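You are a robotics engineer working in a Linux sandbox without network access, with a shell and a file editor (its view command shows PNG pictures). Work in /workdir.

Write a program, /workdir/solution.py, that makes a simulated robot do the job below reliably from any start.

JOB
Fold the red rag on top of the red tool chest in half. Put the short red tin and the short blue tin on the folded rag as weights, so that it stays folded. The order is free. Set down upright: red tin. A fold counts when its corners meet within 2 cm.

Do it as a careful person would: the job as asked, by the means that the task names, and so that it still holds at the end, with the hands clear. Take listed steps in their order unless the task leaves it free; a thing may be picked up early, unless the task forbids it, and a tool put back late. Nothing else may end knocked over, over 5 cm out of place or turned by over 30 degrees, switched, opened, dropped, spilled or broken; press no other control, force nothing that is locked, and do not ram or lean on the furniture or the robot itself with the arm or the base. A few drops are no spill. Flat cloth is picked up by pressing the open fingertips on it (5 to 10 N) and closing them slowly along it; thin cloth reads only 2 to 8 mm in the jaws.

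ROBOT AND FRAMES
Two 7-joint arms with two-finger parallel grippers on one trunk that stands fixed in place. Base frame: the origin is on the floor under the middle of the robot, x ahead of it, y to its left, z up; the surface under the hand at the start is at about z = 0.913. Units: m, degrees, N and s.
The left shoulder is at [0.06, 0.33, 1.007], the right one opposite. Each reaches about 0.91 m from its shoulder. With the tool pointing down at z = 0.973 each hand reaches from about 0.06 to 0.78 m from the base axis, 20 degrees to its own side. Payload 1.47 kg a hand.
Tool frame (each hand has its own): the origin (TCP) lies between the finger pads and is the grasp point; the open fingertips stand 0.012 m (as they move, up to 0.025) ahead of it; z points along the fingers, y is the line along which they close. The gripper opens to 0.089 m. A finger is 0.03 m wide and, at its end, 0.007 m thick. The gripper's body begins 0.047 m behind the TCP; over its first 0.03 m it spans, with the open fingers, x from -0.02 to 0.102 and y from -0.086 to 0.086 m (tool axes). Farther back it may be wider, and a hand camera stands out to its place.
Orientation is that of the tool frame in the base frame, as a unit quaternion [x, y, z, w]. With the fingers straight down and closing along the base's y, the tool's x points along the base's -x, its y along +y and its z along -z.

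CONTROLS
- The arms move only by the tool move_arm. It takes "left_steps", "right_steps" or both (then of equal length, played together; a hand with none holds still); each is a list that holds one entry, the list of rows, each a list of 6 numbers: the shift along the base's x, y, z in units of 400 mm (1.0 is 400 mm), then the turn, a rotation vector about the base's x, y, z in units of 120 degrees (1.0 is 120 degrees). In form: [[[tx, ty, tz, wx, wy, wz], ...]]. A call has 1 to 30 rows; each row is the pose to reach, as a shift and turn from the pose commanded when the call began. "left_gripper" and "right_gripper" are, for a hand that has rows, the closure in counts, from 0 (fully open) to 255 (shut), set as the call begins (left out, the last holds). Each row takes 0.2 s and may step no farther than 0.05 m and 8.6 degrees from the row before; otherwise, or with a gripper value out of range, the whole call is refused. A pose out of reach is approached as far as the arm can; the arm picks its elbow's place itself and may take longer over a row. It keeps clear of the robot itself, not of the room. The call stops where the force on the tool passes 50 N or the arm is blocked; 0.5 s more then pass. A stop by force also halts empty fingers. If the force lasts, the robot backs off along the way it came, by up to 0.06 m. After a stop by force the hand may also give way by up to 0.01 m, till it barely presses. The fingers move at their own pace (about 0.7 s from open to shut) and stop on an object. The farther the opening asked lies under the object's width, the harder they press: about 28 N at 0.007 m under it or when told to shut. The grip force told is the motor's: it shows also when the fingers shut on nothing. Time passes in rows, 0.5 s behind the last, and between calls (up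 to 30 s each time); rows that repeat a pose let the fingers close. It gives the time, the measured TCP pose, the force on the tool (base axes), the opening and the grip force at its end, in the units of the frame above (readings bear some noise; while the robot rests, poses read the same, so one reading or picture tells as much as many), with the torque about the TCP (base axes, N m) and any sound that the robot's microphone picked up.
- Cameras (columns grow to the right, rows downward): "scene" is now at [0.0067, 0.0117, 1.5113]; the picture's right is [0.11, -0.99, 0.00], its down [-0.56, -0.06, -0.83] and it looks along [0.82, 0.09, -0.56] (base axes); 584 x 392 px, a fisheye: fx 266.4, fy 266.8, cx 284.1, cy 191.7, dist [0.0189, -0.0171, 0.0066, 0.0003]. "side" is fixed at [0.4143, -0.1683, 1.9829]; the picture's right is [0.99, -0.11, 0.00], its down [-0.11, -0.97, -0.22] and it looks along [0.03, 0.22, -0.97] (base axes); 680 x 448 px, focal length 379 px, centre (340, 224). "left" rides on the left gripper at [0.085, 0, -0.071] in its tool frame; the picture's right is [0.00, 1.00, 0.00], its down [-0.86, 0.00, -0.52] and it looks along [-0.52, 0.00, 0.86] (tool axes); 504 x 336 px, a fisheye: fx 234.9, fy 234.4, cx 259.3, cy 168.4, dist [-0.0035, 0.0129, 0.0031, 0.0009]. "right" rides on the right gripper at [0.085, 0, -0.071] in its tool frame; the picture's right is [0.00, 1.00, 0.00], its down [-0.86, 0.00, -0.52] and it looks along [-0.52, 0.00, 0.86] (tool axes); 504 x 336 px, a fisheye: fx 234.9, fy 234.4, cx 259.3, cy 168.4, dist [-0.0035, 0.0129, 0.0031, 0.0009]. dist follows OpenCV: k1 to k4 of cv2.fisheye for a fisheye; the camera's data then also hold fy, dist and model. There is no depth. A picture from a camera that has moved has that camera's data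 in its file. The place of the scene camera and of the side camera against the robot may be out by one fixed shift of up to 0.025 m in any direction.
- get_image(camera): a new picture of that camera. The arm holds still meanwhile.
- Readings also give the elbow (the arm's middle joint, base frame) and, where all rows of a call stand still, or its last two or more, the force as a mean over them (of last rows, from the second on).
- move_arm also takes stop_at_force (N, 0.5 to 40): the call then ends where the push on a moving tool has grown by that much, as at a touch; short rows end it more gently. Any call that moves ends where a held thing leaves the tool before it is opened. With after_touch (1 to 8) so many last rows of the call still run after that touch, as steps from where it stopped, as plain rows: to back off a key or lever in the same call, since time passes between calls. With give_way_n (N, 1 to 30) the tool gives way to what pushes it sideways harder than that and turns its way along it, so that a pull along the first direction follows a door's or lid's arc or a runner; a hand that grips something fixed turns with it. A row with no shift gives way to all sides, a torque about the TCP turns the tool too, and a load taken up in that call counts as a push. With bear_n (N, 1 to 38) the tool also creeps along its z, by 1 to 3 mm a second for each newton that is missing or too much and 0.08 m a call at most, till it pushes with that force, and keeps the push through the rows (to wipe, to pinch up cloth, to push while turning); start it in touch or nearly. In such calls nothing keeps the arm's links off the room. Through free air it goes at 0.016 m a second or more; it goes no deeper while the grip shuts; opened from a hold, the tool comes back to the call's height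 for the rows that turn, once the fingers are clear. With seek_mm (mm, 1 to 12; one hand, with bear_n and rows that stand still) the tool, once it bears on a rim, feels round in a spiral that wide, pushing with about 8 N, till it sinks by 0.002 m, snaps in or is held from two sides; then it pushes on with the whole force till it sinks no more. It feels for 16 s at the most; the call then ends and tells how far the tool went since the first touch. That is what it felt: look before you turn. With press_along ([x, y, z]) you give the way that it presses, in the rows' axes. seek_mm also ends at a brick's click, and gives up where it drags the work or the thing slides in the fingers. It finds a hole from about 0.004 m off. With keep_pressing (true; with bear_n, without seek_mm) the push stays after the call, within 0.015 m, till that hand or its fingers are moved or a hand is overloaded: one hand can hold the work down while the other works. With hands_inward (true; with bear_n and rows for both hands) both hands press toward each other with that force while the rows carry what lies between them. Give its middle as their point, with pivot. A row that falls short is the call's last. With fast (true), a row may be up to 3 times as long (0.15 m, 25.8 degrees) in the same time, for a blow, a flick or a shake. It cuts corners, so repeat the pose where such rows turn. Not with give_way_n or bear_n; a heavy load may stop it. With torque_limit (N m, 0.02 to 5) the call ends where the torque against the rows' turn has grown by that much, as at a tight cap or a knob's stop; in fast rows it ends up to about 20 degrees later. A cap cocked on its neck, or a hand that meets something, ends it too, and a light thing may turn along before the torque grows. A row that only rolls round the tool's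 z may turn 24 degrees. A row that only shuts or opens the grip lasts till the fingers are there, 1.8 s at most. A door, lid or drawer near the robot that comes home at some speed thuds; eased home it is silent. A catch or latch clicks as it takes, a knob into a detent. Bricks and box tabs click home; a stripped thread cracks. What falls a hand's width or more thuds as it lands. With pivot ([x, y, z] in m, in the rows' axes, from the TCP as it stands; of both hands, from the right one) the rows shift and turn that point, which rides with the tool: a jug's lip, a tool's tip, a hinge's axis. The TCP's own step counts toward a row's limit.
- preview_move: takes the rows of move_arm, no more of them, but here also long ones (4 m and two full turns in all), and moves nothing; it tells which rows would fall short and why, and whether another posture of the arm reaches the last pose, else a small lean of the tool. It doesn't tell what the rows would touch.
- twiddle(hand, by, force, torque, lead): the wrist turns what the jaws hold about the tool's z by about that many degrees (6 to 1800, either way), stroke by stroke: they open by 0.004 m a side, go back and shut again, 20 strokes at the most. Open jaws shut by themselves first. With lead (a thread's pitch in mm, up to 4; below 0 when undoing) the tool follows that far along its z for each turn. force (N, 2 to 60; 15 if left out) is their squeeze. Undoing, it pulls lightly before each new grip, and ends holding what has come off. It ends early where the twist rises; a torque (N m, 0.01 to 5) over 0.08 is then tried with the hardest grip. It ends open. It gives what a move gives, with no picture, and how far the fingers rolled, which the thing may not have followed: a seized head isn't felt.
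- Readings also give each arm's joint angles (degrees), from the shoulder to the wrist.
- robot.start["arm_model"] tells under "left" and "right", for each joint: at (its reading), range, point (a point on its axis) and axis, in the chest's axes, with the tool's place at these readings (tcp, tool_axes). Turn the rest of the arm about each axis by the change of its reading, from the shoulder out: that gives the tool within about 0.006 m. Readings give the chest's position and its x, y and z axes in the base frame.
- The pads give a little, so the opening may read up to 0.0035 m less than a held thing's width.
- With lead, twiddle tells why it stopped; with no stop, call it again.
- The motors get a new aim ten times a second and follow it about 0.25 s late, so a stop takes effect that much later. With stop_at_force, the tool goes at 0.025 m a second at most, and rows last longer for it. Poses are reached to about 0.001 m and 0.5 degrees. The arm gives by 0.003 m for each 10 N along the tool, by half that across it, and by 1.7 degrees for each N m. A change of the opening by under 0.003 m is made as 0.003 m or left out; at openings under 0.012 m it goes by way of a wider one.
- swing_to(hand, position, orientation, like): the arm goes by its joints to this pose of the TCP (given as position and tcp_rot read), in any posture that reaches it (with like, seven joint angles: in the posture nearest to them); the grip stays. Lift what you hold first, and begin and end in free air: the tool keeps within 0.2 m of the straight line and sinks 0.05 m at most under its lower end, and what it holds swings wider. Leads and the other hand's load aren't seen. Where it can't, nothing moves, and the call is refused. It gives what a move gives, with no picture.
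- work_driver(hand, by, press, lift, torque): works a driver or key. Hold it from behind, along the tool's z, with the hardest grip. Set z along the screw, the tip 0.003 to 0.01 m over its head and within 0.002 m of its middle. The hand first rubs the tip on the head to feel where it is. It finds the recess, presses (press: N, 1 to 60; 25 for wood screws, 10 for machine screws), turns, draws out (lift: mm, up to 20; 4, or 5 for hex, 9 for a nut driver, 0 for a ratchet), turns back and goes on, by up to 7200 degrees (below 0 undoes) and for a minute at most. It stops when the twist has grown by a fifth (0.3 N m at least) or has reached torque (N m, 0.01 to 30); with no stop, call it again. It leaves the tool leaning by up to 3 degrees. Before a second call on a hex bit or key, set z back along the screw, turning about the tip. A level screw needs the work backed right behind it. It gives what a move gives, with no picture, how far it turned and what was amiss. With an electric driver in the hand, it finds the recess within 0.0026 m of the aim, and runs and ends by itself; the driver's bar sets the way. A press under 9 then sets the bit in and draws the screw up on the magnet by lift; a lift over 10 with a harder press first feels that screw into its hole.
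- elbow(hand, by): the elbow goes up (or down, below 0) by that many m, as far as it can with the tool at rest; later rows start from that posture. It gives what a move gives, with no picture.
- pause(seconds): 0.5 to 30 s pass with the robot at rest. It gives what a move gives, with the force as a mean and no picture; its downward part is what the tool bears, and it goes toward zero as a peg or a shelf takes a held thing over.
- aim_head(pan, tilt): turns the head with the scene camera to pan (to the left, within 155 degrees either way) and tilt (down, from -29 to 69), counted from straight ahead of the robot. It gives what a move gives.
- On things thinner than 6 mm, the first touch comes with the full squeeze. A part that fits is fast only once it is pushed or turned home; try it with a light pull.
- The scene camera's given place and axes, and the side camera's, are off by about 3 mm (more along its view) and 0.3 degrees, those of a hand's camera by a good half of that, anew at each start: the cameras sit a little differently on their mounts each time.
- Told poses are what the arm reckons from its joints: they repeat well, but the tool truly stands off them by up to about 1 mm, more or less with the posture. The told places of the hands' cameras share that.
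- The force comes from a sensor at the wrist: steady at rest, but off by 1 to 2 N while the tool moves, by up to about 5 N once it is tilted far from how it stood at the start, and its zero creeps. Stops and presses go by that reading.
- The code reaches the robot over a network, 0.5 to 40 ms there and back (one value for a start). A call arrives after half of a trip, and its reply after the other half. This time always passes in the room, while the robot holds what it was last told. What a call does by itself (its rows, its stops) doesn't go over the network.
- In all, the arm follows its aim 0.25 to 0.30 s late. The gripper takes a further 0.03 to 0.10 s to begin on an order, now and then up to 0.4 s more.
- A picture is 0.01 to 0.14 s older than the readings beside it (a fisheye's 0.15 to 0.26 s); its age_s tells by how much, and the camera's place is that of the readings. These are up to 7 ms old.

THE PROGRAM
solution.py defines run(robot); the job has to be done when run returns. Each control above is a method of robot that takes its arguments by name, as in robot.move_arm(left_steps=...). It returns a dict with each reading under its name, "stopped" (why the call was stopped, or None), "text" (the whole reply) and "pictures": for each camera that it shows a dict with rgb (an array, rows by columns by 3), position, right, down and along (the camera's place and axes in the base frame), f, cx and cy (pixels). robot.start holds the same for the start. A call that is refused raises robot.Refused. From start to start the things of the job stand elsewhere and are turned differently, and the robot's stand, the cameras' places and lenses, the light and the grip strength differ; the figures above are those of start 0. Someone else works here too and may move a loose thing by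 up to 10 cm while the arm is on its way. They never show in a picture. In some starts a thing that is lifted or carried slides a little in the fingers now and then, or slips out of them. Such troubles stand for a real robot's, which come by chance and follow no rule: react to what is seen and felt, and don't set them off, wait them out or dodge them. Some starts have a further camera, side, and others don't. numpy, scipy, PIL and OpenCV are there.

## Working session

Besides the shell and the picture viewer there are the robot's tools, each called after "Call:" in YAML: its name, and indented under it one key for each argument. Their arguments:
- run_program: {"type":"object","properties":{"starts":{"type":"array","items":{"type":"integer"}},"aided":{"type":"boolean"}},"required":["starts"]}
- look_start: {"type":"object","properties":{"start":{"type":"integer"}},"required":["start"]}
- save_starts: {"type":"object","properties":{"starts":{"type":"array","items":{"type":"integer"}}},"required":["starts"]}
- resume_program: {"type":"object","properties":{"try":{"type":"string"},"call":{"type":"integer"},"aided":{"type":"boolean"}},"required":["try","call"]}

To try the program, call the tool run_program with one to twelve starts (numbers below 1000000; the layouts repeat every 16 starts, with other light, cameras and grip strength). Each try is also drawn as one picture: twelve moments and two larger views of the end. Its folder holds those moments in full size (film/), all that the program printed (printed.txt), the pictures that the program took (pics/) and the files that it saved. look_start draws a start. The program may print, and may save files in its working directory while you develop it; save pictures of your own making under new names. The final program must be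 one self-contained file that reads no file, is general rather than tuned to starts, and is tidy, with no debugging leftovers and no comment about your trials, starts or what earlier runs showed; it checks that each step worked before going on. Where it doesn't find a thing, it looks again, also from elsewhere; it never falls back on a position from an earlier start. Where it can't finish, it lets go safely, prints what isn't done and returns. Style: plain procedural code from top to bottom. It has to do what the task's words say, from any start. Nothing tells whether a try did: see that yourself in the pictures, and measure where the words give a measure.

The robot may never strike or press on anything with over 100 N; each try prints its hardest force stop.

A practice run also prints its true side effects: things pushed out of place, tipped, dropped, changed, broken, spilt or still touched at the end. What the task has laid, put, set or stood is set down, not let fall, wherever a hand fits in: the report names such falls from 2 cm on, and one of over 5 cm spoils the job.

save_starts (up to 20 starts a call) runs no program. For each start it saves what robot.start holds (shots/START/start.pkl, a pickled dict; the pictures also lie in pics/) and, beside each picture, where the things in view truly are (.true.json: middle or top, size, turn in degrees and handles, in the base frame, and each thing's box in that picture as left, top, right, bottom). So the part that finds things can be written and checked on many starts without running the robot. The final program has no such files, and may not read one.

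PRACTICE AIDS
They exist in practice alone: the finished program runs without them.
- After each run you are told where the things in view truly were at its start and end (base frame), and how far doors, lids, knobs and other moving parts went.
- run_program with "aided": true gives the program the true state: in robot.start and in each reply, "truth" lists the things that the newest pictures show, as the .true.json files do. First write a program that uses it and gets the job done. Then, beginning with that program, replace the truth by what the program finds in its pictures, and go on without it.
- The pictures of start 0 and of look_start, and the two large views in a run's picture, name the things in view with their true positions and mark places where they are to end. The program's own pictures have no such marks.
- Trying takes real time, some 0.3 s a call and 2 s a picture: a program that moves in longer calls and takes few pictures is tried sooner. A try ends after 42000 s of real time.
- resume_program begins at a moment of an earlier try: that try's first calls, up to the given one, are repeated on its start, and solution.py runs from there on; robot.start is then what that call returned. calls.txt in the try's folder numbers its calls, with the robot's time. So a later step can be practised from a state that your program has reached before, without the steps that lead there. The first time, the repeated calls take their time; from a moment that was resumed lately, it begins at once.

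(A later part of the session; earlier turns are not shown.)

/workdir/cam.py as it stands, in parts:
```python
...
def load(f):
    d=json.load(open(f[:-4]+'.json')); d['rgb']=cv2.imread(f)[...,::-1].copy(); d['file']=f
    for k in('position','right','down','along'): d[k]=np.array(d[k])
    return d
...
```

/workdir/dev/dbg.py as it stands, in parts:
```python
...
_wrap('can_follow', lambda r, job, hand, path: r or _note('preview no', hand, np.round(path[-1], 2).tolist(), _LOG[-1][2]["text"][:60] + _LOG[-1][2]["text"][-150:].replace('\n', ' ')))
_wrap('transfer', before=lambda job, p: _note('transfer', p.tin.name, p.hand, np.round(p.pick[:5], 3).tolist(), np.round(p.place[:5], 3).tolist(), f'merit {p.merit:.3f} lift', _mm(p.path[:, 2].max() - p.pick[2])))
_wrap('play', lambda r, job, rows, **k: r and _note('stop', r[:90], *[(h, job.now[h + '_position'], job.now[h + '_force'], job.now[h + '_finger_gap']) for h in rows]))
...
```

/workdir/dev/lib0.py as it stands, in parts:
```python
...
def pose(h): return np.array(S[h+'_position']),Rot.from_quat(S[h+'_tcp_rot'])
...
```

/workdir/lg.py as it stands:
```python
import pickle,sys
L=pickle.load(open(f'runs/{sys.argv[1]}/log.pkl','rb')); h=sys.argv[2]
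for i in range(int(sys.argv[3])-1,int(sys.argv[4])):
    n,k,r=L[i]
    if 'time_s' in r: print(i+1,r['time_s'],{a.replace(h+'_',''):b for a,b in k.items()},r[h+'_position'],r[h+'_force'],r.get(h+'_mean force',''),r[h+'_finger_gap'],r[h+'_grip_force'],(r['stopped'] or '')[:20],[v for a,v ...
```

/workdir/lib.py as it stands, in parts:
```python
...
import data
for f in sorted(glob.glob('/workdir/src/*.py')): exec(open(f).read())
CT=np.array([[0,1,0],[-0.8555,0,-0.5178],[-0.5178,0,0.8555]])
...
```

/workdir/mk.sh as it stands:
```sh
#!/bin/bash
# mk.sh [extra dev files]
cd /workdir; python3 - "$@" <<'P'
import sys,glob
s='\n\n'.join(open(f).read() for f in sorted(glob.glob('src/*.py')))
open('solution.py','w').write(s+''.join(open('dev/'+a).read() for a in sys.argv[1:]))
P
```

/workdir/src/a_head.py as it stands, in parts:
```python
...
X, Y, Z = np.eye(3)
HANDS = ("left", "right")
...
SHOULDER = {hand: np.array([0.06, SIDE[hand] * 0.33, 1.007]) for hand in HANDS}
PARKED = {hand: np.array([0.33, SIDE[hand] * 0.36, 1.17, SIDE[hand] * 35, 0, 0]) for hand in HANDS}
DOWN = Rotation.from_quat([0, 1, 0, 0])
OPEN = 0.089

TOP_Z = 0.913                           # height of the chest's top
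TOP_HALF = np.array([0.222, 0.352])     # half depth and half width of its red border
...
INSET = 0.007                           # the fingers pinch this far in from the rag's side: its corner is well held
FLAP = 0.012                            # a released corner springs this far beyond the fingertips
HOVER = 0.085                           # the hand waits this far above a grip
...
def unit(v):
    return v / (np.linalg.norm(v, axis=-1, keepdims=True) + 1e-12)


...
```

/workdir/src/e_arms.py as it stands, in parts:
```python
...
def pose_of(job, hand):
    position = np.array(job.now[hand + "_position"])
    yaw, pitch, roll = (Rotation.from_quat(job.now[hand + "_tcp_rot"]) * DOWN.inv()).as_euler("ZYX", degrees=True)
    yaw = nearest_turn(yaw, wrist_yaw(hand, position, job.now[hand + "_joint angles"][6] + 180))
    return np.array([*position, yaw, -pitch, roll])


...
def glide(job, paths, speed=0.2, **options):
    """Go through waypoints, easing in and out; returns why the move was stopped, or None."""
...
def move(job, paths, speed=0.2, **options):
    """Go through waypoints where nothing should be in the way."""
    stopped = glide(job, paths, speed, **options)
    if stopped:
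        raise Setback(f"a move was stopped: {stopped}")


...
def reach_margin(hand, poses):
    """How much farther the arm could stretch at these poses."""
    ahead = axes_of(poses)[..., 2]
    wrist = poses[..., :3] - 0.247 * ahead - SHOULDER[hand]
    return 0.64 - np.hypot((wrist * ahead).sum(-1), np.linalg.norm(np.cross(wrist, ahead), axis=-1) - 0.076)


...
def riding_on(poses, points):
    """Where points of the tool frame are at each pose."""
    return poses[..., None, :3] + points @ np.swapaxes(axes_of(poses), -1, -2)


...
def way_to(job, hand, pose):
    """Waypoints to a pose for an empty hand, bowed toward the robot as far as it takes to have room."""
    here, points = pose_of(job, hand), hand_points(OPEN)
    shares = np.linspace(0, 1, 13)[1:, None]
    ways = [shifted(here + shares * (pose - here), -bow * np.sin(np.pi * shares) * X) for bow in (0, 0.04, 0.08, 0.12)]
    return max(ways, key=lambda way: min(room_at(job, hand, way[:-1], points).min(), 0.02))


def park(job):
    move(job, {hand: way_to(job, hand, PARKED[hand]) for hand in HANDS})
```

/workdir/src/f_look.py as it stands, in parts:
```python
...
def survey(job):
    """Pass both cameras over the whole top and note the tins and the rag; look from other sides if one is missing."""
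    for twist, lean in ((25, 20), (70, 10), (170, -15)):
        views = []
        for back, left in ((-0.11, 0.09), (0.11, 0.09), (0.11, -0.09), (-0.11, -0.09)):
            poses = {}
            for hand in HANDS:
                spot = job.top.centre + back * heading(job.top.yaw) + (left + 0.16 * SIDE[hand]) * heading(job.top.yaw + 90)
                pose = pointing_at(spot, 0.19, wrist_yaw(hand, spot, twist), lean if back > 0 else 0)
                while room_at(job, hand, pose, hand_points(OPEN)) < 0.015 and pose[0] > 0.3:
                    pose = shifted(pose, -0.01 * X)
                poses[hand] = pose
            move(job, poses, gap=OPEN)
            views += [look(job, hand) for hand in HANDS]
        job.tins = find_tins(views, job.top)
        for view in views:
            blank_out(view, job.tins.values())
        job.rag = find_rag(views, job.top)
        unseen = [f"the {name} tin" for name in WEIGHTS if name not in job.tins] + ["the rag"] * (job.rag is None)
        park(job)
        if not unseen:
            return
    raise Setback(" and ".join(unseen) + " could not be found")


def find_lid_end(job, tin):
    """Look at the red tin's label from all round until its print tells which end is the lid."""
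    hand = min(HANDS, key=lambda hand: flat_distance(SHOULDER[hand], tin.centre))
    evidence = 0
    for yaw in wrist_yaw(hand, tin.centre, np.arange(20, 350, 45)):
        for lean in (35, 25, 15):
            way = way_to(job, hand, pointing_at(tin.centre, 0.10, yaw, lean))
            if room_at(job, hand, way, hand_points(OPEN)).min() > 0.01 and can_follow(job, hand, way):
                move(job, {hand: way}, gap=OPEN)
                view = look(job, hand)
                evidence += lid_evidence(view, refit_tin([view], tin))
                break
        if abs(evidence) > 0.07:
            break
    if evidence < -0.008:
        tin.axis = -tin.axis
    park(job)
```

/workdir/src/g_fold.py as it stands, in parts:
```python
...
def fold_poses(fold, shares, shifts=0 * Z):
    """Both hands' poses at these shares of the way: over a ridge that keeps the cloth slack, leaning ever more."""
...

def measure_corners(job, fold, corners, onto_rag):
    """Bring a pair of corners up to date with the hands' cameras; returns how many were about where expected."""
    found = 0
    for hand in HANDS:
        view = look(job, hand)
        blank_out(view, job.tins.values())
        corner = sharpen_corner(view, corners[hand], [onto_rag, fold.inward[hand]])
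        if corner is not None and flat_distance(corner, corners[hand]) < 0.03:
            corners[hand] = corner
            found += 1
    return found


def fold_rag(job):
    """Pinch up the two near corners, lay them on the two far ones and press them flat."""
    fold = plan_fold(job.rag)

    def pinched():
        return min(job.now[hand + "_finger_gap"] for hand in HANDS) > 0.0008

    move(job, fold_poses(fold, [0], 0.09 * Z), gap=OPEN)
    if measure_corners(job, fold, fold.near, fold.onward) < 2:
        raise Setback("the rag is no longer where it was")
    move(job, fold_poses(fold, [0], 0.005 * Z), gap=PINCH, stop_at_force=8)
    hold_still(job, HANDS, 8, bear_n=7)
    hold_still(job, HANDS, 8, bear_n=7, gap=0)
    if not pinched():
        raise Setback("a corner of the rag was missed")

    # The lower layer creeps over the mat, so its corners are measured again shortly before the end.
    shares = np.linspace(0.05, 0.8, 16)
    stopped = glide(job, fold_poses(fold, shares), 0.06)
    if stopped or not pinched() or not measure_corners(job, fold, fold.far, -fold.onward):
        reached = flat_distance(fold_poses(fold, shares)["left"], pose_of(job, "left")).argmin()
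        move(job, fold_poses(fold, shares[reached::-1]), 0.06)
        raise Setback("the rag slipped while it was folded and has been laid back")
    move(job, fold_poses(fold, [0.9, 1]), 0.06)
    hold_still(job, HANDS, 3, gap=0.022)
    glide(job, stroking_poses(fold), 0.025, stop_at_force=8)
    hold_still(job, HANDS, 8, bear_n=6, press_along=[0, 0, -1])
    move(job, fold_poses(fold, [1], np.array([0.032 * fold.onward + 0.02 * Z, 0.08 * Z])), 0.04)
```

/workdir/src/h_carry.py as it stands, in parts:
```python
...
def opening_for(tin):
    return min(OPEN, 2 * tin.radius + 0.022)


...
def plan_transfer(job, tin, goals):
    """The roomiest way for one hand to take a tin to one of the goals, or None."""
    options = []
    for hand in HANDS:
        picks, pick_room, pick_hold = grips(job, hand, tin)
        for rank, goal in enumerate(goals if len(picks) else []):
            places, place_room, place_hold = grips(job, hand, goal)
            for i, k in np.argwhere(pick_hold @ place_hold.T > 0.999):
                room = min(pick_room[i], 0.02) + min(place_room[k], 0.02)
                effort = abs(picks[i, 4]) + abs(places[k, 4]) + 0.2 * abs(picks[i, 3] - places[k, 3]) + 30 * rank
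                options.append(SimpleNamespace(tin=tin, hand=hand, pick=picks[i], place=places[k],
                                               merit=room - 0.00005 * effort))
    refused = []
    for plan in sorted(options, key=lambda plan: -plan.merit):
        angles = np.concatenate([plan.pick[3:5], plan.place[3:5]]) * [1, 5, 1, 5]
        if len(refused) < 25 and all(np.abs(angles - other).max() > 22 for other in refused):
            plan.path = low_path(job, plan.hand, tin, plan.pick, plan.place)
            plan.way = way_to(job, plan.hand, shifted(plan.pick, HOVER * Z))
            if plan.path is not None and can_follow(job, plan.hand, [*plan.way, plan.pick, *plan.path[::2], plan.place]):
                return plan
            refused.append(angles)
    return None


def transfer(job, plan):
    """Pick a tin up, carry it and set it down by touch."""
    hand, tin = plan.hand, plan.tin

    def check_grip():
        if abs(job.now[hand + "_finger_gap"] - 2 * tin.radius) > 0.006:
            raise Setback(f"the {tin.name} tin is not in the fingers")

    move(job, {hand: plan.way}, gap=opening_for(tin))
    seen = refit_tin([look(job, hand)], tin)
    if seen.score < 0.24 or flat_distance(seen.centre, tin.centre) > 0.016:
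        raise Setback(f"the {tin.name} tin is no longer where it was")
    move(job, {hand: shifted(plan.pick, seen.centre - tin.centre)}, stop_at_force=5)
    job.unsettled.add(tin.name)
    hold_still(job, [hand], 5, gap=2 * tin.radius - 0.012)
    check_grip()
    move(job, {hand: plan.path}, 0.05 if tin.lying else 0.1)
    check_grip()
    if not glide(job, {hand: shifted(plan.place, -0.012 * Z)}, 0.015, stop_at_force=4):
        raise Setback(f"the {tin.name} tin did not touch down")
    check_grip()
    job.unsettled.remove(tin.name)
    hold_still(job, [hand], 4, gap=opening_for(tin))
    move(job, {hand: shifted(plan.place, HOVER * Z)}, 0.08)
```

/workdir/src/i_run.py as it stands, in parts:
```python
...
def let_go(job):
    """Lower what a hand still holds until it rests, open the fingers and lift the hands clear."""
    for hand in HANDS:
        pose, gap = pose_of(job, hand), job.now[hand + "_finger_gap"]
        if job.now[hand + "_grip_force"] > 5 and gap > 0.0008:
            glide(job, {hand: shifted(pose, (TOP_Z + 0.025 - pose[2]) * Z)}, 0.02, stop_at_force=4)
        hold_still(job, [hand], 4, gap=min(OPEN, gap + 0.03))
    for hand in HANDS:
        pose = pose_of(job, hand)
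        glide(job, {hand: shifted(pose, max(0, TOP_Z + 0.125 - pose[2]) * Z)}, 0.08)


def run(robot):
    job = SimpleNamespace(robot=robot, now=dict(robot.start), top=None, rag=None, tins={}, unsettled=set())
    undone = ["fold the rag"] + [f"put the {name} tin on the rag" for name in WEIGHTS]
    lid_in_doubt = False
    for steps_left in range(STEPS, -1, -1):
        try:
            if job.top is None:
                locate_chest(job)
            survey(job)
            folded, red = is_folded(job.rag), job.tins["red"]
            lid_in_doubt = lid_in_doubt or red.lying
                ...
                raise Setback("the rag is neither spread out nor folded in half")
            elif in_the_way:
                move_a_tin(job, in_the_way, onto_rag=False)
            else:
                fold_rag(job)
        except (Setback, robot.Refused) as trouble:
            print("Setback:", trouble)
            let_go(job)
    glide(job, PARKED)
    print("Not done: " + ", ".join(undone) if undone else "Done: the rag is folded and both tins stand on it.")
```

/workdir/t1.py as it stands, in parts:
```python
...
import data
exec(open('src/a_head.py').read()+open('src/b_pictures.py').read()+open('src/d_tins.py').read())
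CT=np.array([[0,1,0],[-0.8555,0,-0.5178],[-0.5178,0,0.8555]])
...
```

```bash
cd /workdir && cat > el.py <<'P'
import pickle,sys,numpy as np
L=pickle.load(open(f'runs/{sys.argv[1]}/log.pkl','rb')); h=sys.argv[2]
last=None
for i,(n,k,r) in enumerate(L):
    if h+'_elbow' in r:
        e=np.array(r[h+'_elbow'])
        if last is None or np.abs(e-last).max()>float(sys.argv[3]) or n=='elbow' and k['hand']==h: print(i+1,n[:5],r['time_s'],np.round(r[h+'_position'],2),np.round(e,2),np.round(r[h+'_joint angles']).astype(int),(r['stopped'] or '')[:50]); last=e
P
python3 el.py 013_start3 right 0.09 | tail -12; grep transfer runs/013_start3/debug.txt; python3 lg.py 019_start211 right 19 22; python3 lg.py 019_start211 left 21 21
cat > dev/e8.py <<'P'

def _run(robot):
    for by in (0.3,0.3):
        r=robot.elbow(hand='left',by=by); print(r['stopped'],[ (k,v) for k,v in r.items() if 'left_' not in k and 'right' not in k and k not in('text','truth')], r['left_elbow'], r['left_joint angles'], r['left_position'])
P
./mk.sh dbg.py e8.py
```

```text
133 move_ 280.3 [0.53 0.11 1.01] [ 0.11 -0.07  1.15] [-89 -59 101  66  34  83  65] 
134 move_ 284.4 [ 0.59 -0.03  1.02] [ 0.2  -0.17  1.21] [-116  -42  110   77   62   94   73] 
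139 move_ 302.7 [ 0.41 -0.02  1.1 ] [ 0.11 -0.32  1.3 ] [ -69    6  115   97   -5   85 -151] 
142 move_ 305.2 [ 0.56 -0.02  1.09] [ 0.1  -0.22  1.28] [ -87  -17  112   93    8   62 -158] 
145 move_ 307.7 [ 0.56 -0.19  1.09] [ 0.12 -0.39  1.29] [ -84   16  112  107  -31   66 -131] 
151 move_ 318.5 [ 0.33 -0.36  1.17] [ 0.   -0.53  1.22] [-115   52  147  112  -27  112 -113] 
153 move_ 322.1 [ 0.53 -0.04  1.03] [ 0.11 -0.34  1.3 ] [ -83    9  120  123  -41   35 -126] 
156 move_ 325.6 [0.54 0.01 1.03] [ 0.1  -0.18  1.26] [-88 -24 125  95 -16  63 -98] 
159 move_ 330.6 [ 0.45 -0.04  1.03] [ 0.22 -0.14  1.18] [-119  -50  118   51   37  132  -11] 
163 move_ 338.2 [ 0.56 -0.07  1.03] [ 0.06 -0.12  1.21] [-76 -48  74 118  81  73 101] 
165 move_ 344.3 [ 0.44 -0.22  1.1 ] [ 0.09 -0.27  1.3 ] [-71 -12  78  94   9 104 -10] 
166 move_ 349.2 [ 0.33 -0.36  1.17] [-0.06 -0.28  1.28] [ -18  -36    7  114    4  101 -156] 
51 transfer blue left [0.686, 0.132, 0.954, 117.197, -25.0] [0.612, -0.115, 0.958, 116.044, -25.0] merit 0.026 lift 74
80 transfer red left [0.67, 0.196, 0.955, 22.5, 10.0] [0.482, 0.212, 0.955, 210.0, 10.0] merit 0.037 lift 44
127 transfer red right [0.484, 0.212, 0.95, -188.75, -65.0] [0.591, -0.031, 0.978, -255.276, 25.0] merit 0.035 lift 72
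19 35.8 {'stop_at_force': 8, 'left_gripper': 160, 'gripper': 160} [0.4289, -0.2811, 0.9454] [-0.1, 0.2, 0.3]  0.0331 0.1  []
20 38.0 {'bear_n': 7} [0.4302, -0.2806, 0.9387] [0.4, 0.7, 6.9] [0.32, 0.12, 4.66] 0.0336 1.0  []
21 40.6 {'bear_n': 7, 'left_gripper': 255, 'gripper': 255} [0.4298, -0.2805, 0.9394] [0.0, 1.0, 7.4] [0.0, 0.92, 7.3] 0.0019 28.2  []
22 42.8 {'left_gripper': 169} [0.4298, -0.2805, 0.9394] [-0.1, 0.9, 7.4] [-0.04, 0.93, 7.38] 0.0019 27.8  []
21 40.6 {'bear_n': 7, 'gripper': 255, 'right_gripper': 255} [0.3421, -0.0073, 0.939] [0.4, 0.1, 7.0] [0.46, 0.12, 6.78] 0.0 22.0  []
```

Call:
resume_program:
  try: "019_start211"
  call: 195

```text
start 211: the program ran to its end; ended at 396 s after 2 calls; force stops 0; side effects: paste tin was let fall 3 cm into its place; picture: runs/020_start211/film.png
truly, at the start (base frame, m): shop rag middle [0.519, -0.101, 0.914], its own corners [[0.615, 0.099, 0.914], [0.33, -0.002, 0.914], [0.426, -0.291, 0.914], [0.711, -0.19, 0.914]], 100% lying open; mechanic's chest top top [0.52, 0.05, 0.913], turned -90.0 degrees; paste tin middle [0.677, 0.201, 0.948], turned 113.0 degrees; tips tin middle [0.69, 0.131, 0.938], turned 175.0 degrees; mechanic chest wrenches drawer middle [0.446, 0.05, 0.836], slid to 0.0 (shut 0.0, open 0.344); wax tin middle [0.613, 0.33, 0.943], turned 180.0 degrees; tee hex key middle [0.71, 0.09, 1.401], turned -90.0 degrees; tee hex key middle [0.71, 0.255, 1.404], turned -90.0 degrees; mechanic chest sockets drawer middle [0.446, 0.05, 0.761], slid to 0.0 (shut 0.0, open 0.344)
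truly, at the end (base frame, m): shop rag middle [0.592, -0.079, 0.915], its own corners [[0.609, 0.091, 0.914], [0.613, 0.088, 0.923], [0.704, -0.198, 0.925], [0.695, -0.201, 0.914]], 54% lying open; mechanic's chest top top [0.52, 0.05, 0.913], turned -90.0 degrees; paste tin middle [0.461, 0.17, 0.948], turned -55.0 degrees; tips tin middle [0.609, -0.125, 0.94], turned 175.0 degrees; wax tin middle [0.613, 0.33, 0.943], turned 180.0 degrees; tip twelve drawer middle [0.629, -0.67, 1.157], slid to 0.0 (shut 0.0, open 0.144); tip twenty drawer middle [0.629, -0.67, 1.229], slid to 0.0 (shut 0.0, open 0.144); tip five drawer middle [0.629, -0.67, 1.085], slid to 0.0 (shut 0.0, open 0.144)
truly, parts that move: mechanic chest wrenches drawer slides from 0 (shut) to 344 (open) mm: 0 at the start, 0 to 0 on the way, 0 at the end; mechanic chest sockets drawer slides from 0 (shut) to 344 (open) mm: 0 at the start, 0 to 0 on the way, 0 at the end; mechanic chest drills drawer slides from 0 (shut) to 344 (open) mm: 0 at the start, 0 to 0 on the way, 0 at the end; tip twelve drawer slides from 0 (shut) to 144 (open) mm: 0 at the start, 0 to 0 on the way, 0 at the end; tip twenty drawer slides from 0 (shut) to 144 (open) mm: 0 at the start, 0 to 0 on the way, 0 at the end; tip five drawer slides from 0 (shut) to 144 (open) mm: 0 at the start, 0 to 0 on the way, 0 at the end; mechanic chest files drawer slides from 0 (shut) to 344 (open) mm: 0 at the start, 0 to 0 on the way, 0 at the end; mechanic chest clamps drawer slides from 0 (shut) to 344 (open) mm: 0 at the start, 0 to 0 on the way, 0 at the end
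None [('stopped', None), ('time_s', 394.8), ('left hand out of reach, approached as far as the arm can', 'row 1'), ('chest position', [-0.0002, -0.0, 1.0069]), ('chest axes', [[1.0, 0.0, 0.0], [0.0, 1.0, 0.0001], [0.0, -0.0001, 1.0]]), ('head pan, tilt', [-12.7, 60.3]), ('pictures', {})] [-0.0579, 0.419, 1.266] [29.9, -39.0, -20.1, 113.9, -12.9, 103.3, -133.8] [0.3303, 0.3603, 1.1697]
None [('stopped', None), ('time_s', 395.9), ('left hand out of reach, approached as far as the arm can', 'row 1'), ('chest position', [-0.0002, 0.0001, 1.0069]), ('chest axes', [[1.0, 0.0, 0.0], [0.0, 1.0, 0.0], [0.0, 0.0, 1.0]]), ('head pan, tilt', [-12.7, 60.3]), ('pictures', {})] [-0.0641, 0.3849, 1.2721] [18.5, -37.0, -14.1, 114.2, -8.7, 101.9, -139.5] [0.33, 0.3599, 1.1695]
```

```bash
cd /workdir && python3 - <<'P'
def sub(f,*pairs):
    f='/workdir/src/'+f; s=open(f).read()
    for a,b in pairs:
        assert s.count(a)==1,(f,a,s.count(a)); s=s.replace(a,b)
    open(f,'w').write(s)
sub('a_head.py',("FLAP = 0.012 ","FLAP = 0.013 "),("OPEN = 0.089\n","OPEN = 0.089\nWRIST = 0.247                           # from the TCP back to the wrist's axis\n"))
sub('e_arms.py',("0.247 * ahead","WRIST * ahead"),
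('''def park(job):
    move(job, {hand: way_to(job, hand, PARKED[hand]) for hand in HANDS})''','''def travel(job, ways, gap=OPEN):
    """Take empty hands through free air, then lift any elbow that has sunk sideways toward the furniture."""
    move(job, ways, gap=gap)
    for hand in ways:
        wrist = riding_on(pose_of(job, hand), -WRIST * Z[None])[0]
        sideways = unit(np.cross(Z, wrist - SHOULDER[hand]))
        if abs((job.now[hand + "_elbow"] - SHOULDER[hand]) @ sideways) > 0.11:
            job.now.update(job.robot.elbow(hand=hand, by=0.3))


def park(job):
    travel(job, {hand: way_to(job, hand, PARKED[hand]) for hand in HANDS})'''))
sub('f_look.py',("            move(job, poses, gap=OPEN)\n","            travel(job, poses)\n"),("move(job, {hand: way}, gap=OPEN)","travel(job, {hand: way})"))
sub('g_fold.py',("    move(job, fold_poses(fold, [0], 0.09 * Z), gap=OPEN)","    travel(job, fold_poses(fold, [0], 0.09 * Z))"),
("def measure_corners(job, fold, corners, onto_rag):","def measure_corners(job, fold, corners, onto_rag, tolerance=0.03):"),
("corners[hand]) < 0.03:","corners[hand]) < tolerance:"),
('''    if not pinched():
        raise''','''    if not pinched():
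        move(job, fold_poses(fold, [0], 0.005 * Z))
        raise'''),
('''0.08 * Z])), 0.04)
''','''0.08 * Z])), 0.04)
    pressed = {hand: fold.far[hand] + 0.008 * fold.onward for hand in HANDS}
    job.fold_is_off = measure_corners(job, fold, pressed, -fold.onward, tolerance=0.02) < 2
'''))
sub('h_carry.py',("    move(job, {hand: plan.way}, gap=opening_for(tin))","    job.tried_grips.append(plan.pick)\n    travel(job, {hand: plan.way}, opening_for(tin))"),
('''        for rank, goal in enumerate(''','''        repeats = np.zeros(len(picks))
        for tried in job.tried_grips:
            repeats += (np.abs(picks - tried) < [0.02, 0.02, 0.02, 25, 12, 1]).all(1)
        for rank, goal in enumerate('''),
("merit=room - 0.00005 * effort)","merit=room - 0.00005 * effort - 0.006 * repeats[i])"))
sub('i_run.py',("TOP_Z + 0.025 - pose[2]","TOP_Z + 0.032 - pose[2]"),
("tins={}, unsettled=set())","tins={},\n                          unsettled=set(), tried_grips=[], fold_is_off=False)"),
('''    glide(job, PARKED)
''','''    glide(job, PARKED)
    undone += ["make the rag's corners meet within 2 cm"] * job.fold_is_off
'''))
P
sed -i "s/^_wrap('transfer'/_wrap('fold_rag', lambda r, job: _note('folded', job.fold_is_off, _fold()))\n&/" dev/dbg.py; ./mk.sh dbg.py
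```

```text
(no output)
```

Call:
run_program:
  starts: [211,227,243,259,275,291]
  aided: true

```text
start 211: the program ran to its end; ended at 415 s after 190 calls; force stops 0; side effects: none; picture: runs/021_start211/film.png
truly, at the start (base frame, m): shop rag middle [0.519, -0.101, 0.914], its own corners [[0.615, 0.099, 0.914], [0.33, -0.002, 0.914], [0.426, -0.291, 0.914], [0.711, -0.19, 0.914]], 100% lying open; mechanic's chest top top [0.52, 0.05, 0.913], turned -90.0 degrees; paste tin middle [0.677, 0.201, 0.948], turned 113.0 degrees; tips tin middle [0.69, 0.131, 0.938], turned 175.0 degrees; mechanic chest wrenches drawer middle [0.446, 0.05, 0.836], slid to 0.0 (shut 0.0, open 0.344); wax tin middle [0.613, 0.33, 0.943], turned 180.0 degrees; tee hex key middle [0.71, 0.09, 1.401], turned -90.0 degrees; tee hex key middle [0.71, 0.255, 1.404], turned -90.0 degrees; mechanic chest sockets drawer middle [0.446, 0.05, 0.761], slid to 0.0 (shut 0.0, open 0.344)
truly, at the end (base frame, m): shop rag middle [0.6, -0.068, 0.915], its own corners [[0.63, 0.103, 0.914], [0.623, 0.096, 0.923], [0.71, -0.191, 0.922], [0.702, -0.193, 0.914]], 53% lying open; mechanic's chest top top [0.52, 0.05, 0.913], turned -90.0 degrees; paste tin middle [0.589, -0.024, 0.95], turned -83.0 degrees; tips tin middle [0.614, -0.114, 0.94], turned 172.0 degrees; wax tin middle [0.613, 0.33, 0.943], turned 180.0 degrees; tip twelve drawer middle [0.629, -0.67, 1.157], slid to 0.0 (shut 0.0, open 0.144); tip twenty drawer middle [0.629, -0.67, 1.229], slid to 0.0 (shut 0.0, open 0.144); tip five drawer middle [0.629, -0.67, 1.085], slid to 0.0 (shut 0.0, open 0.144)
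truly, parts that move: mechanic chest wrenches drawer slides from 0 (shut) to 344 (open) mm: 0 at the start, 0 to 0 on the way, 0 at the end; mechanic chest sockets drawer slides from 0 (shut) to 344 (open) mm: 0 at the start, 0 to 0 on the way, 0 at the end; mechanic chest drills drawer slides from 0 (shut) to 344 (open) mm: 0 at the start, 0 to 0 on the way, 0 at the end; tip twelve drawer slides from 0 (shut) to 144 (open) mm: 0 at the start, 0 to 0 on the way, 0 at the end; tip twenty drawer slides from 0 (shut) to 144 (open) mm: 0 at the start, 0 to 0 on the way, 0 at the end; tip five drawer slides from 0 (shut) to 144 (open) mm: 0 at the start, 0 to 0 on the way, 0 at the end; mechanic chest files drawer slides from 0 (shut) to 344 (open) mm: 0 at the start, 0 to 0 on the way, 0 at the end; mechanic chest clamps drawer slides from 0 (shut) to 344 (open) mm: 0 at the start, 0 to 0 on the way, 0 at the end
Setback: a move was stopped: stopped in row 8 (left hand): the held thing left the tool; the commanded pose is now the measured one
Done: the rag is folded and both tins stand on it.

start 227: the program ran to its end; ended at 450 s after 215 calls; force stops 0; side effects: none; picture: runs/021_start227/film.png
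truly, at the start (base frame, m): shop rag middle [0.519, -0.101, 0.914], its own corners [[0.615, 0.099, 0.914], [0.33, -0.002, 0.914], [0.426, -0.291, 0.914], [0.711, -0.19, 0.914]], 100% lying open; mechanic's chest top top [0.52, 0.05, 0.913], turned -90.0 degrees; paste tin middle [0.677, 0.201, 0.948], turned 113.0 degrees; tips tin middle [0.69, 0.131, 0.938], turned 175.0 degrees; mechanic chest wrenches drawer middle [0.446, 0.05, 0.836], slid to 0.0 (shut 0.0, open 0.344); wax tin middle [0.613, 0.33, 0.943], turned 180.0 degrees; tee hex key middle [0.71, -0.075, 1.398], turned -90.0 degrees; tee hex key middle [0.71, -0.24, 1.395], turned -90.0 degrees; tee hex key middle [0.71, 0.255, 1.404], turned -90.0 degrees; tee hex key middle [0.71, 0.09, 1.401], turned -90.0 degrees
truly, at the end (base frame, m): shop rag middle [0.605, -0.061, 0.915], its own corners [[0.632, 0.109, 0.914], [0.638, 0.104, 0.927], [0.71, -0.187, 0.923], [0.704, -0.186, 0.914]], 54% lying open; mechanic's chest top top [0.52, 0.05, 0.913], turned -90.0 degrees; paste tin middle [0.599, -0.02, 0.95], turned 135.0 degrees; tips tin middle [0.624, -0.113, 0.94], turned 177.0 degrees; wax tin middle [0.613, 0.33, 0.943], turned 180.0 degrees; tip twelve drawer middle [0.629, -0.67, 1.157], slid to 0.0 (shut 0.0, open 0.144); tip twenty drawer middle [0.629, -0.67, 1.229], slid to 0.0 (shut 0.0, open 0.144); tip five drawer middle [0.629, -0.67, 1.085], slid to 0.0 (shut 0.0, open 0.144)
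truly, parts that move: mechanic chest wrenches drawer slides from 0 (shut) to 344 (open) mm: 0 at the start, 0 to 0 on the way, 0 at the end; mechanic chest sockets drawer slides from 0 (shut) to 344 (open) mm: 0 at the start, 0 to 0 on the way, 0 at the end; mechanic chest drills drawer slides from 0 (shut) to 344 (open) mm: 0 at the start, 0 to 0 on the way, 0 at the end; tip twelve drawer slides from 0 (shut) to 144 (open) mm: 0 at the start, 0 to 0 on the way, 0 at the end; tip twenty drawer slides from 0 (shut) to 144 (open) mm: 0 at the start, 0 to 0 on the way, 0 at the end; tip five drawer slides from 0 (shut) to 144 (open) mm: 0 at the start, 0 to 0 on the way, 0 at the end; mechanic chest files drawer slides from 0 (shut) to 344 (open) mm: 0 at the start, 0 to 0 on the way, 0 at the end; mechanic chest clamps drawer slides from 0 (shut) to 344 (open) mm: 0 at the start, 0 to 0 on the way, 0 at the end
Setback: a move was stopped: stopped in row 7 (left hand): the held thing left the tool; the commanded pose is now the measured one
Setback: a move was stopped: stopped in row 12 (left hand): the held thing left the tool; the commanded pose is now the measured one
Setback: a move was stopped: right hand out of reach, approached as far as the arm can
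Setback: a move was stopped: right hand out of reach, approached as far as the arm can
Not done: make the rag's corners meet within 2 cm

start 243: the program ran to its end; ended at 403 s after 191 calls; force stops 0; side effects: none; picture: runs/021_start243/film.png
truly, at the start (base frame, m): shop rag middle [0.519, -0.101, 0.914], its own corners [[0.615, 0.099, 0.914], [0.33, -0.002, 0.914], [0.426, -0.291, 0.914], [0.711, -0.19, 0.914]], 100% lying open; mechanic's chest top top [0.52, 0.05, 0.913], turned -90.0 degrees; paste tin middle [0.677, 0.201, 0.948], turned 113.0 degrees; tips tin middle [0.69, 0.131, 0.938], turned 175.0 degrees; mechanic chest wrenches drawer middle [0.446, 0.05, 0.836], slid to 0.0 (shut 0.0, open 0.344); wax tin middle [0.613, 0.33, 0.943], turned 180.0 degrees; tee hex key middle [0.71, -0.075, 1.398], turned -90.0 degrees; mechanic chest sockets drawer middle [0.446, 0.05, 0.761], slid to 0.0 (shut 0.0, open 0.344)
truly, at the end (base frame, m): shop rag middle [0.602, -0.067, 0.915], its own corners [[0.63, 0.103, 0.914], [0.625, 0.099, 0.925], [0.713, -0.188, 0.923], [0.706, -0.19, 0.914]], 53% lying open; mechanic's chest top top [0.52, 0.05, 0.913], turned -90.0 degrees; paste tin middle [0.593, -0.025, 0.95], turned -79.0 degrees; tips tin middle [0.621, -0.115, 0.94], turned 176.0 degrees; wax tin middle [0.613, 0.33, 0.943], turned 180.0 degrees; tip twelve drawer middle [0.629, -0.67, 1.157], slid to 0.0 (shut 0.0, open 0.144); tip twenty drawer middle [0.629, -0.67, 1.229], slid to 0.0 (shut 0.0, open 0.144); tip five drawer middle [0.629, -0.67, 1.085], slid to 0.0 (shut 0.0, open 0.144)
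truly, parts that move: mechanic chest wrenches drawer slides from 0 (shut) to 344 (open) mm: 0 at the start, 0 to 0 on the way, 0 at the end; mechanic chest sockets drawer slides from 0 (shut) to 344 (open) mm: 0 at the start, 0 to 0 on the way, 0 at the end; mechanic chest drills drawer slides from 0 (shut) to 344 (open) mm: 0 at the start, 0 to 0 on the way, 0 at the end; tip twelve drawer slides from 0 (shut) to 144 (open) mm: 0 at the start, 0 to 0 on the way, 0 at the end; tip twenty drawer slides from 0 (shut) to 144 (open) mm: 0 at the start, 0 to 0 on the way, 0 at the end; tip five drawer slides from 0 (shut) to 144 (open) mm: 0 at the start, 0 to 0 on the way, 0 at the end; mechanic chest files drawer slides from 0 (shut) to 344 (open) mm: 0 at the start, 0 to 0 on the way, 0 at the end; mechanic chest clamps drawer slides from 0 (shut) to 344 (open) mm: 0 at the start, 0 to 0 on the way, 0 at the end
Setback: a move was stopped: stopped in row 14 (left hand): the held thing left the tool; the commanded pose is now the measured one
Setback: a move was stopped: stopped in row 17 (left hand): the held thing left the tool; the commanded pose is now the measured one
Done: the rag is folded and both tins stand on it.

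start 259: the program ran to its end; ended at 653 s after 367 calls; force stops 0; side effects: none; picture: runs/021_start259/film.png
truly, at the start (base frame, m): shop rag middle [0.519, -0.101, 0.914], its own corners [[0.615, 0.099, 0.914], [0.33, -0.002, 0.914], [0.426, -0.291, 0.914], [0.711, -0.19, 0.914]], 100% lying open; mechanic's chest top top [0.52, 0.05, 0.913], turned -90.0 degrees; paste tin middle [0.677, 0.201, 0.948], turned 113.0 degrees; tips tin middle [0.69, 0.131, 0.938], turned 175.0 degrees; tee hex key middle [0.71, -0.075, 1.398], turned -90.0 degrees; tee hex key middle [0.71, -0.24, 1.395], turned -90.0 degrees; wax tin middle [0.613, 0.33, 0.943], turned 180.0 degrees; mechanic chest wrenches drawer middle [0.446, 0.05, 0.836], slid to 0.0 (shut 0.0, open 0.344); tee hex key middle [0.71, 0.09, 1.401], turned -90.0 degrees; tee hex key middle [0.71, 0.255, 1.404], turned -90.0 degrees
truly, at the end (base frame, m): shop rag middle [0.601, -0.073, 0.915], its own corners [[0.621, 0.099, 0.914], [0.623, 0.096, 0.923], [0.71, -0.191, 0.924], [0.71, -0.19, 0.914]], 53% lying open; mechanic's chest top top [0.52, 0.05, 0.913], turned -90.0 degrees; paste tin middle [0.589, -0.03, 0.95], turned -19.0 degrees; tips tin middle [0.62, -0.119, 0.94], turned 177.0 degrees; wax tin middle [0.613, 0.33, 0.943], turned 180.0 degrees; tip five drawer middle [0.629, -0.67, 1.085], slid to 0.0 (shut 0.0, open 0.144)
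truly, parts that move: mechanic chest wrenches drawer slides from 0 (shut) to 344 (open) mm: 0 at the start, 0 to 0 on the way, 0 at the end; mechanic chest sockets drawer slides from 0 (shut) to 344 (open) mm: 0 at the start, 0 to 0 on the way, 0 at the end; mechanic chest drills drawer slides from 0 (shut) to 344 (open) mm: 0 at the start, 0 to 0 on the way, 0 at the end; tip twelve drawer slides from 0 (shut) to 144 (open) mm: 0 at the start, 0 to 0 on the way, 0 at the end; tip twenty drawer slides from 0 (shut) to 144 (open) mm: 0 at the start, 0 to 0 on the way, 0 at the end; tip five drawer slides from 0 (shut) to 144 (open) mm: 0 at the start, 0 to 0 on the way, 0 at the end; shroud five drawer slides from 0 (shut) to 144 (open) mm: 0 at the start, 0 to 0 on the way, 0 at the end; mechanic chest files drawer slides from 0 (shut) to 344 (open) mm: 0 at the start, 0 to 0 on the way, 0 at the end
Setback: a move was stopped: stopped in row 16 (left hand): the held thing left the tool; the commanded pose is now the measured one
Setback: a move was stopped: stopped in row 17 (left hand): the held thing left the tool; the commanded pose is now the measured one
Setback: a move was stopped: left hand out of reach, approached as far as the arm can
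Setback: a move was stopped: left hand out of reach, approached as far as the arm can
Setback: a move was stopped: left hand out of reach, approached as far as the arm can
Setback: a move was stopped: left hand out of reach, approached as far as the arm can
Setback: a move was stopped: left hand out of reach, approached as far as the arm can
Setback: a move was stopped: left hand out of reach, approached as far as the arm can
Setback: a move was stopped: left hand out of reach, approached as far as the arm can
Setback: a move was stopped: left hand out of reach, approached as far as the arm can
Setback: a move was stopped: left hand out of reach, approached as far as the arm can
Setback: a move was stopped: left hand out of reach, approached as far as the arm can
Setback: a move was stopped: left hand out of reach, approached as far as the arm can
Setback: a move was stopped: left hand out of reach, approached as far as the arm can
Not done: put the red tin on the rag

start 275: the program ran to its end; ended at 346 s after 162 calls; force stops 0; side effects: none; picture: runs/021_start275/film.png
truly, at the start (base frame, m): shop rag middle [0.519, -0.101, 0.914], its own corners [[0.615, 0.099, 0.914], [0.33, -0.002, 0.914], [0.426, -0.291, 0.914], [0.711, -0.19, 0.914]], 100% lying open; mechanic's chest top top [0.52, 0.05, 0.913], turned -90.0 degrees; paste tin middle [0.677, 0.201, 0.948], turned 113.0 degrees; tips tin middle [0.69, 0.131, 0.938], turned 175.0 degrees; mechanic chest wrenches drawer middle [0.446, 0.05, 0.836], slid to 0.0 (shut 0.0, open 0.344); wax tin middle [0.613, 0.33, 0.943], turned 180.0 degrees; tee hex key middle [0.71, -0.075, 1.398], turned -90.0 degrees; tee hex key middle [0.71, -0.24, 1.395], turned -90.0 degrees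; tee hex key middle [0.71, 0.09, 1.401], turned -90.0 degrees
truly, at the end (base frame, m): shop rag middle [0.598, -0.06, 0.915], its own corners [[0.626, 0.109, 0.914], [0.632, 0.105, 0.926], [0.705, -0.184, 0.923], [0.696, -0.187, 0.914]], 54% lying open; mechanic's chest top top [0.52, 0.05, 0.913], turned -90.0 degrees; paste tin middle [0.591, -0.018, 0.95], turned -84.0 degrees; tips tin middle [0.614, -0.108, 0.94], turned 175.0 degrees; wax tin middle [0.613, 0.33, 0.943], turned 180.0 degrees; tip five drawer middle [0.629, -0.67, 1.085], slid to 0.0 (shut 0.0, open 0.144)
truly, parts that move: mechanic chest wrenches drawer slides from 0 (shut) to 344 (open) mm: 0 at the start, 0 to 0 on the way, 0 at the end; mechanic chest sockets drawer slides from 0 (shut) to 344 (open) mm: 0 at the start, 0 to 0 on the way, 0 at the end; mechanic chest drills drawer slides from 0 (shut) to 344 (open) mm: 0 at the start, 0 to 0 on the way, 0 at the end; tip twelve drawer slides from 0 (shut) to 144 (open) mm: 0 at the start, 0 to 0 on the way, 0 at the end; tip twenty drawer slides from 0 (shut) to 144 (open) mm: 0 at the start, 0 to 0 on the way, 0 at the end; tip five drawer slides from 0 (shut) to 144 (open) mm: 0 at the start, 0 to 0 on the way, 0 at the end; mechanic chest files drawer slides from 0 (shut) to 344 (open) mm: 0 at the start, 0 to 0 on the way, 0 at the end; mechanic chest clamps drawer slides from 0 (shut) to 344 (open) mm: 0 at the start, 0 to 0 on the way, 0 at the end
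Not done: make the rag's corners meet within 2 cm

start 291: the program ran to its end; ended at 495 s after 234 calls; force stops 0; side effects: none; picture: runs/021_start291/film.png
truly, at the start (base frame, m): shop rag middle [0.519, -0.101, 0.914], its own corners [[0.615, 0.099, 0.914], [0.33, -0.002, 0.914], [0.426, -0.291, 0.914], [0.711, -0.19, 0.914]], 100% lying open; mechanic's chest top top [0.52, 0.05, 0.913], turned -90.0 degrees; paste tin middle [0.677, 0.201, 0.948], turned 113.0 degrees; tips tin middle [0.69, 0.131, 0.938], turned 175.0 degrees; mechanic chest wrenches drawer middle [0.446, 0.05, 0.836], slid to 0.0 (shut 0.0, open 0.344); wax tin middle [0.613, 0.33, 0.943], turned 180.0 degrees; mechanic chest sockets drawer middle [0.446, 0.05, 0.761], slid to 0.0 (shut 0.0, open 0.344); tee hex key middle [0.71, -0.24, 1.395], turned -90.0 degrees; tee hex key middle [0.71, -0.075, 1.398], turned -90.0 degrees
truly, at the end (base frame, m): shop rag middle [0.597, -0.072, 0.915], its own corners [[0.619, 0.1, 0.914], [0.622, 0.095, 0.923], [0.71, -0.191, 0.923], [0.705, -0.191, 0.914]], 53% lying open; mechanic's chest top top [0.52, 0.05, 0.913], turned -90.0 degrees; paste tin middle [0.594, -0.053, 0.95], turned -19.0 degrees; tips tin middle [0.62, -0.127, 0.94], turned -179.0 degrees; wax tin middle [0.613, 0.33, 0.943], turned 180.0 degrees; tip twelve drawer middle [0.629, -0.67, 1.157], slid to 0.0 (shut 0.0, open 0.144); tip twenty drawer middle [0.629, -0.67, 1.229], slid to 0.0 (shut 0.0, open 0.144); tip five drawer middle [0.629, -0.67, 1.085], slid to 0.0 (shut 0.0, open 0.144)
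truly, parts that move: mechanic chest wrenches drawer slides from 0 (shut) to 344 (open) mm: 0 at the start, 0 to 0 on the way, 0 at the end; mechanic chest sockets drawer slides from 0 (shut) to 344 (open) mm: 0 at the start, 0 to 0 on the way, 0 at the end; mechanic chest drills drawer slides from 0 (shut) to 344 (open) mm: 0 at the start, 0 to 0 on the way, 0 at the end; tip twelve drawer slides from 0 (shut) to 144 (open) mm: 0 at the start, 0 to 0 on the way, 0 at the end; tip twenty drawer slides from 0 (shut) to 144 (open) mm: 0 at the start, 0 to 0 on the way, 0 at the end; tip five drawer slides from 0 (shut) to 144 (open) mm: 0 at the start, 0 to 0 on the way, 0 at the end; mechanic chest files drawer slides from 0 (shut) to 344 (open) mm: 0 at the start, 0 to 0 on the way, 0 at the end; mechanic chest clamps drawer slides from 0 (shut) to 344 (open) mm: 0 at the start, 0 to 0 on the way, 0 at the end
Setback: a move was stopped: stopped in row 6 (left hand): the held thing left the tool; the commanded pose is now the measured one
Setback: a move was stopped: stopped in row 7 (left hand): the held thing left the tool; the commanded pose is now the measured one
Setback: a move was stopped: stopped in row 9 (left hand): the held thing left the tool; the commanded pose is now the measured one
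Done: the rag is folded and both tins stand on it.
```

```bash
cd /workdir
cat > dg.sh <<'P'
for d in "$@"; do echo == $d; grep -v -E "refit|lid |corner|changed by" runs/$d/debug.txt | sed 's/; the commanded.*(.\(left\|right\)./ /; s/stopped in row//; s/sides.*//; s/, approached as far as the arm can//; s/grey[^]]*]//' | cut -c1-170 | head -${N:-16}; done
P
N=15 sh dg.sh 021_start227 021_start259 021_start291; for s in 227 275; do grep -E "corner|folded" runs/021_start$s/debug.txt; done
```

```text
== 021_start227
16 survey  blue 0.59 [0, -1] red~ 0.67 [4, -1] 
32 folded True fold L[5, -6, 13] R[6, -2, 9] top 0.927
45 survey blue 0.59 [0, -1]  red~ 0.65 [3, -1] 
53 transfer blue left [0.688, 0.132, 0.955, 117.374, -20.0] [0.621, -0.108, 0.959, 116.948, -20.0] merit 0.027 lift 59
58 stop  7 (left hand): the held thing left the tool , [0.6771, 0.0911, 0.9994], [0.5, 0.1, -0.1], 0.0461)
75 survey  blue 0.56 [0, -1] red~ 0.65 [1, -1] 
83 transfer blue left [0.692, 0.138, 0.955, 297.92, 20.0] [0.622, -0.108, 0.959, 296.997, 20.0] merit 0.024 lift 59
106 survey blue 0.71 [1, 0]  red~ 0.71 [2, -1] 
114 transfer red left [0.672, 0.196, 0.955, 21.25, 10.0] [0.455, 0.212, 0.955, 210.0, 10.0] merit 0.037 lift 44
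120 stop  12 (left hand): the held thing left the tool , [0.4838, 0.2103, 0.9977], [0.4, 0.6, 0.0], 0.056)
137 survey blue 0.70 [2, 0]  red~ 0.64 [0, -1] 
162 transfer red right [0.475, 0.215, 0.95, -195.0, -65.0] [0.6, -0.022, 0.978, -255.018, 25.0] merit 0.035 lift 72
174 stop right hand out of reach ('left', [0.3474, 0.3469, 1.1553], [-0.3, 0.4, 0.0], 0.0887) ('right', [0.5594, -0.0225, 1.0706], [-0.7, 0.6, 0.0], 0.0887)
179 stop right hand out of reach ('left', [0.3514, 0.3436, 1.1518], [0.3, 0.1, 0.3], 0.0887) ('right', [0.5496, -0.0232, 1.0708], [-0.2, 0.8, -0.1], 0.0887)
198 survey red 0.68 [1, 0] blue 0.63 [2, 0]  
== 021_start259
17 survey blue 0.59 [-1, -1]  red~ 0.67 [1, 0] 
33 folded False fold L[1, -3, 10] R[0, 0, 10] top 0.927
46 survey blue 0.59 [-1, -1]  red~ 0.65 [0, 0] 
54 transfer blue left [0.687, 0.133, 0.954, 117.307, -25.0] [0.616, -0.116, 0.958, 116.184, -25.0] merit 0.027 lift 74
59 stop  16 (left hand): the held thing left the tool , [0.6413, -0.0267, 1.0008], [-0.3, -0.2, 0.5], 0.0461)
76 survey blue 0.65 [-1, 0]  red~ 0.68 [1, 0] 
84 transfer blue right [0.643, 0.033, 0.955, 6.855, 15.0] [0.616, -0.119, 0.959, 5.719, 15.0] merit 0.038 lift 48
105 survey blue 0.75 [0, -1]  red~ 0.68 [1, 0] 
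113 transfer red left [0.667, 0.196, 0.955, 23.75, 15.0] [0.485, 0.214, 0.955, 210.0, 15.0] merit 0.037 lift 44
118 stop  17 (left hand): the held thing left the tool , [0.5884, 0.2027, 0.9988], [-0.2, 0.1, 0.3], 0.056)
136 survey blue 0.75 [0, -2]  red~ 0.65 [-2, -1] 
151 transfer red left [0.572, 0.23, 0.954, 282.5, 25.0] [0.582, -0.027, 0.971, 160.806, -65.0] merit 0.032 lift 61
175 stop left hand out of reach ('left', [0.3378, 0.3368, 1.1614], [0.0, -0.2, -0.5], 0.0887) ('right', [0.3339, -0.3529, 1.1667], [-0.3, -0.3, -0.2], 0.0887)
192 stop left hand out of reach ('left', [0.3366, 0.3384, 1.1627], [-0.2, -0.2, -0.4], 0.0887) ('right', [0.3333, -0.3527, 1.1668], [-0.3, 0.1, 0.3], 0.0887)
209 stop left hand out of reach ('left', [0.3374, 0.3374, 1.162], [0.1, -0.3, -0.4], 0.0887) ('right', [0.3339, -0.3531, 1.1672], [-0.5, 0.0, 0.4], 0.0887)
== 021_start291
17 survey  blue 0.51 [-1, -2] red~ 0.65 [0, -1] 
33 folded False fold L[2, -6, 9] R[5, -1, 9] top 0.927
46 survey  blue 0.52 [-1, -2] red~ 0.64 [0, -1] 
54 transfer blue left [0.687, 0.132, 0.954, 117.265, -25.0] [0.614, -0.117, 0.958, 116.023, -25.0] merit 0.026 lift 74
59 stop  6 (left hand): the held thing left the tool , [0.6841, 0.1206, 1.0257], [0.5, 0.9, -0.8], 0.0459)
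76 survey  blue 0.52 [0, -1] red~ 0.62 [0, -1] 
84 transfer blue left [0.686, 0.132, 0.955, 297.267, 20.0] [0.615, -0.117, 0.959, 296.059, 20.0] merit 0.026 lift 59
107 survey blue 0.66 [-1, -1]  red~ 0.65 [2, -1] 
115 transfer red left [0.668, 0.195, 0.955, 22.5, 15.0] [0.485, 0.214, 0.955, 210.0, 15.0] merit 0.037 lift 44
120 stop  7 (left hand): the held thing left the tool , [0.6591, 0.1967, 0.9984], [-0.3, -0.3, -0.2], 0.0557)
137 survey blue 0.66 [0, -1]  red~ 0.65 [0, -2] 
151 transfer red left [0.659, 0.196, 0.955, 200.0, -15.0] [0.485, 0.214, 0.955, 30.0, -15.0] merit 0.037 lift 44
157 stop  9 (left hand): the held thing left the tool , [0.5264, 0.2094, 0.9983], [0.2, 0.2, -0.4], 0.0557)
174 survey blue 0.65 [-1, -1]  red~ 0.66 [-1, -1] 
201 transfer red left [0.534, 0.187, 0.95, 282.5, -65.0] [0.588, -0.026, 0.978, 280.811, 25.0] merit 0.035 lift 72
18 corner err(in,in) [4, 0] from guess [0, -3]
19 corner err(in,in) [0, -2] from guess [-4, -3]
24 corner err(in,in) [-3, -1] from guess [-1, -7]
25 corner err(in,in) [0, -2] from guess [13, 1]
31 corner err(in,in) [-12, 0] from guess [-24, -1]
32 corner err(in,in) [-7, -5] from guess [-8, 0]
32 folded True fold L[5, -6, 13] R[6, -2, 9] top 0.927
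18 corner err(in,in) [2, 2] from guess [-1, -2]
19 corner err(in,in) [-2, -1] from guess [-3, 0]
24 corner err(in,in) [-1, 3] from guess [3, -5]
25 corner err(in,in) [3, -3] from guess [11, 4]
31 corner err(in,in) [-10, 3] from guess [-23, -1]
32 corner err(in,in) [-9, -3] from guess [-4, 2]
32 folded True fold L[5, -5, 12] R[9, 1, 9] top 0.926
```

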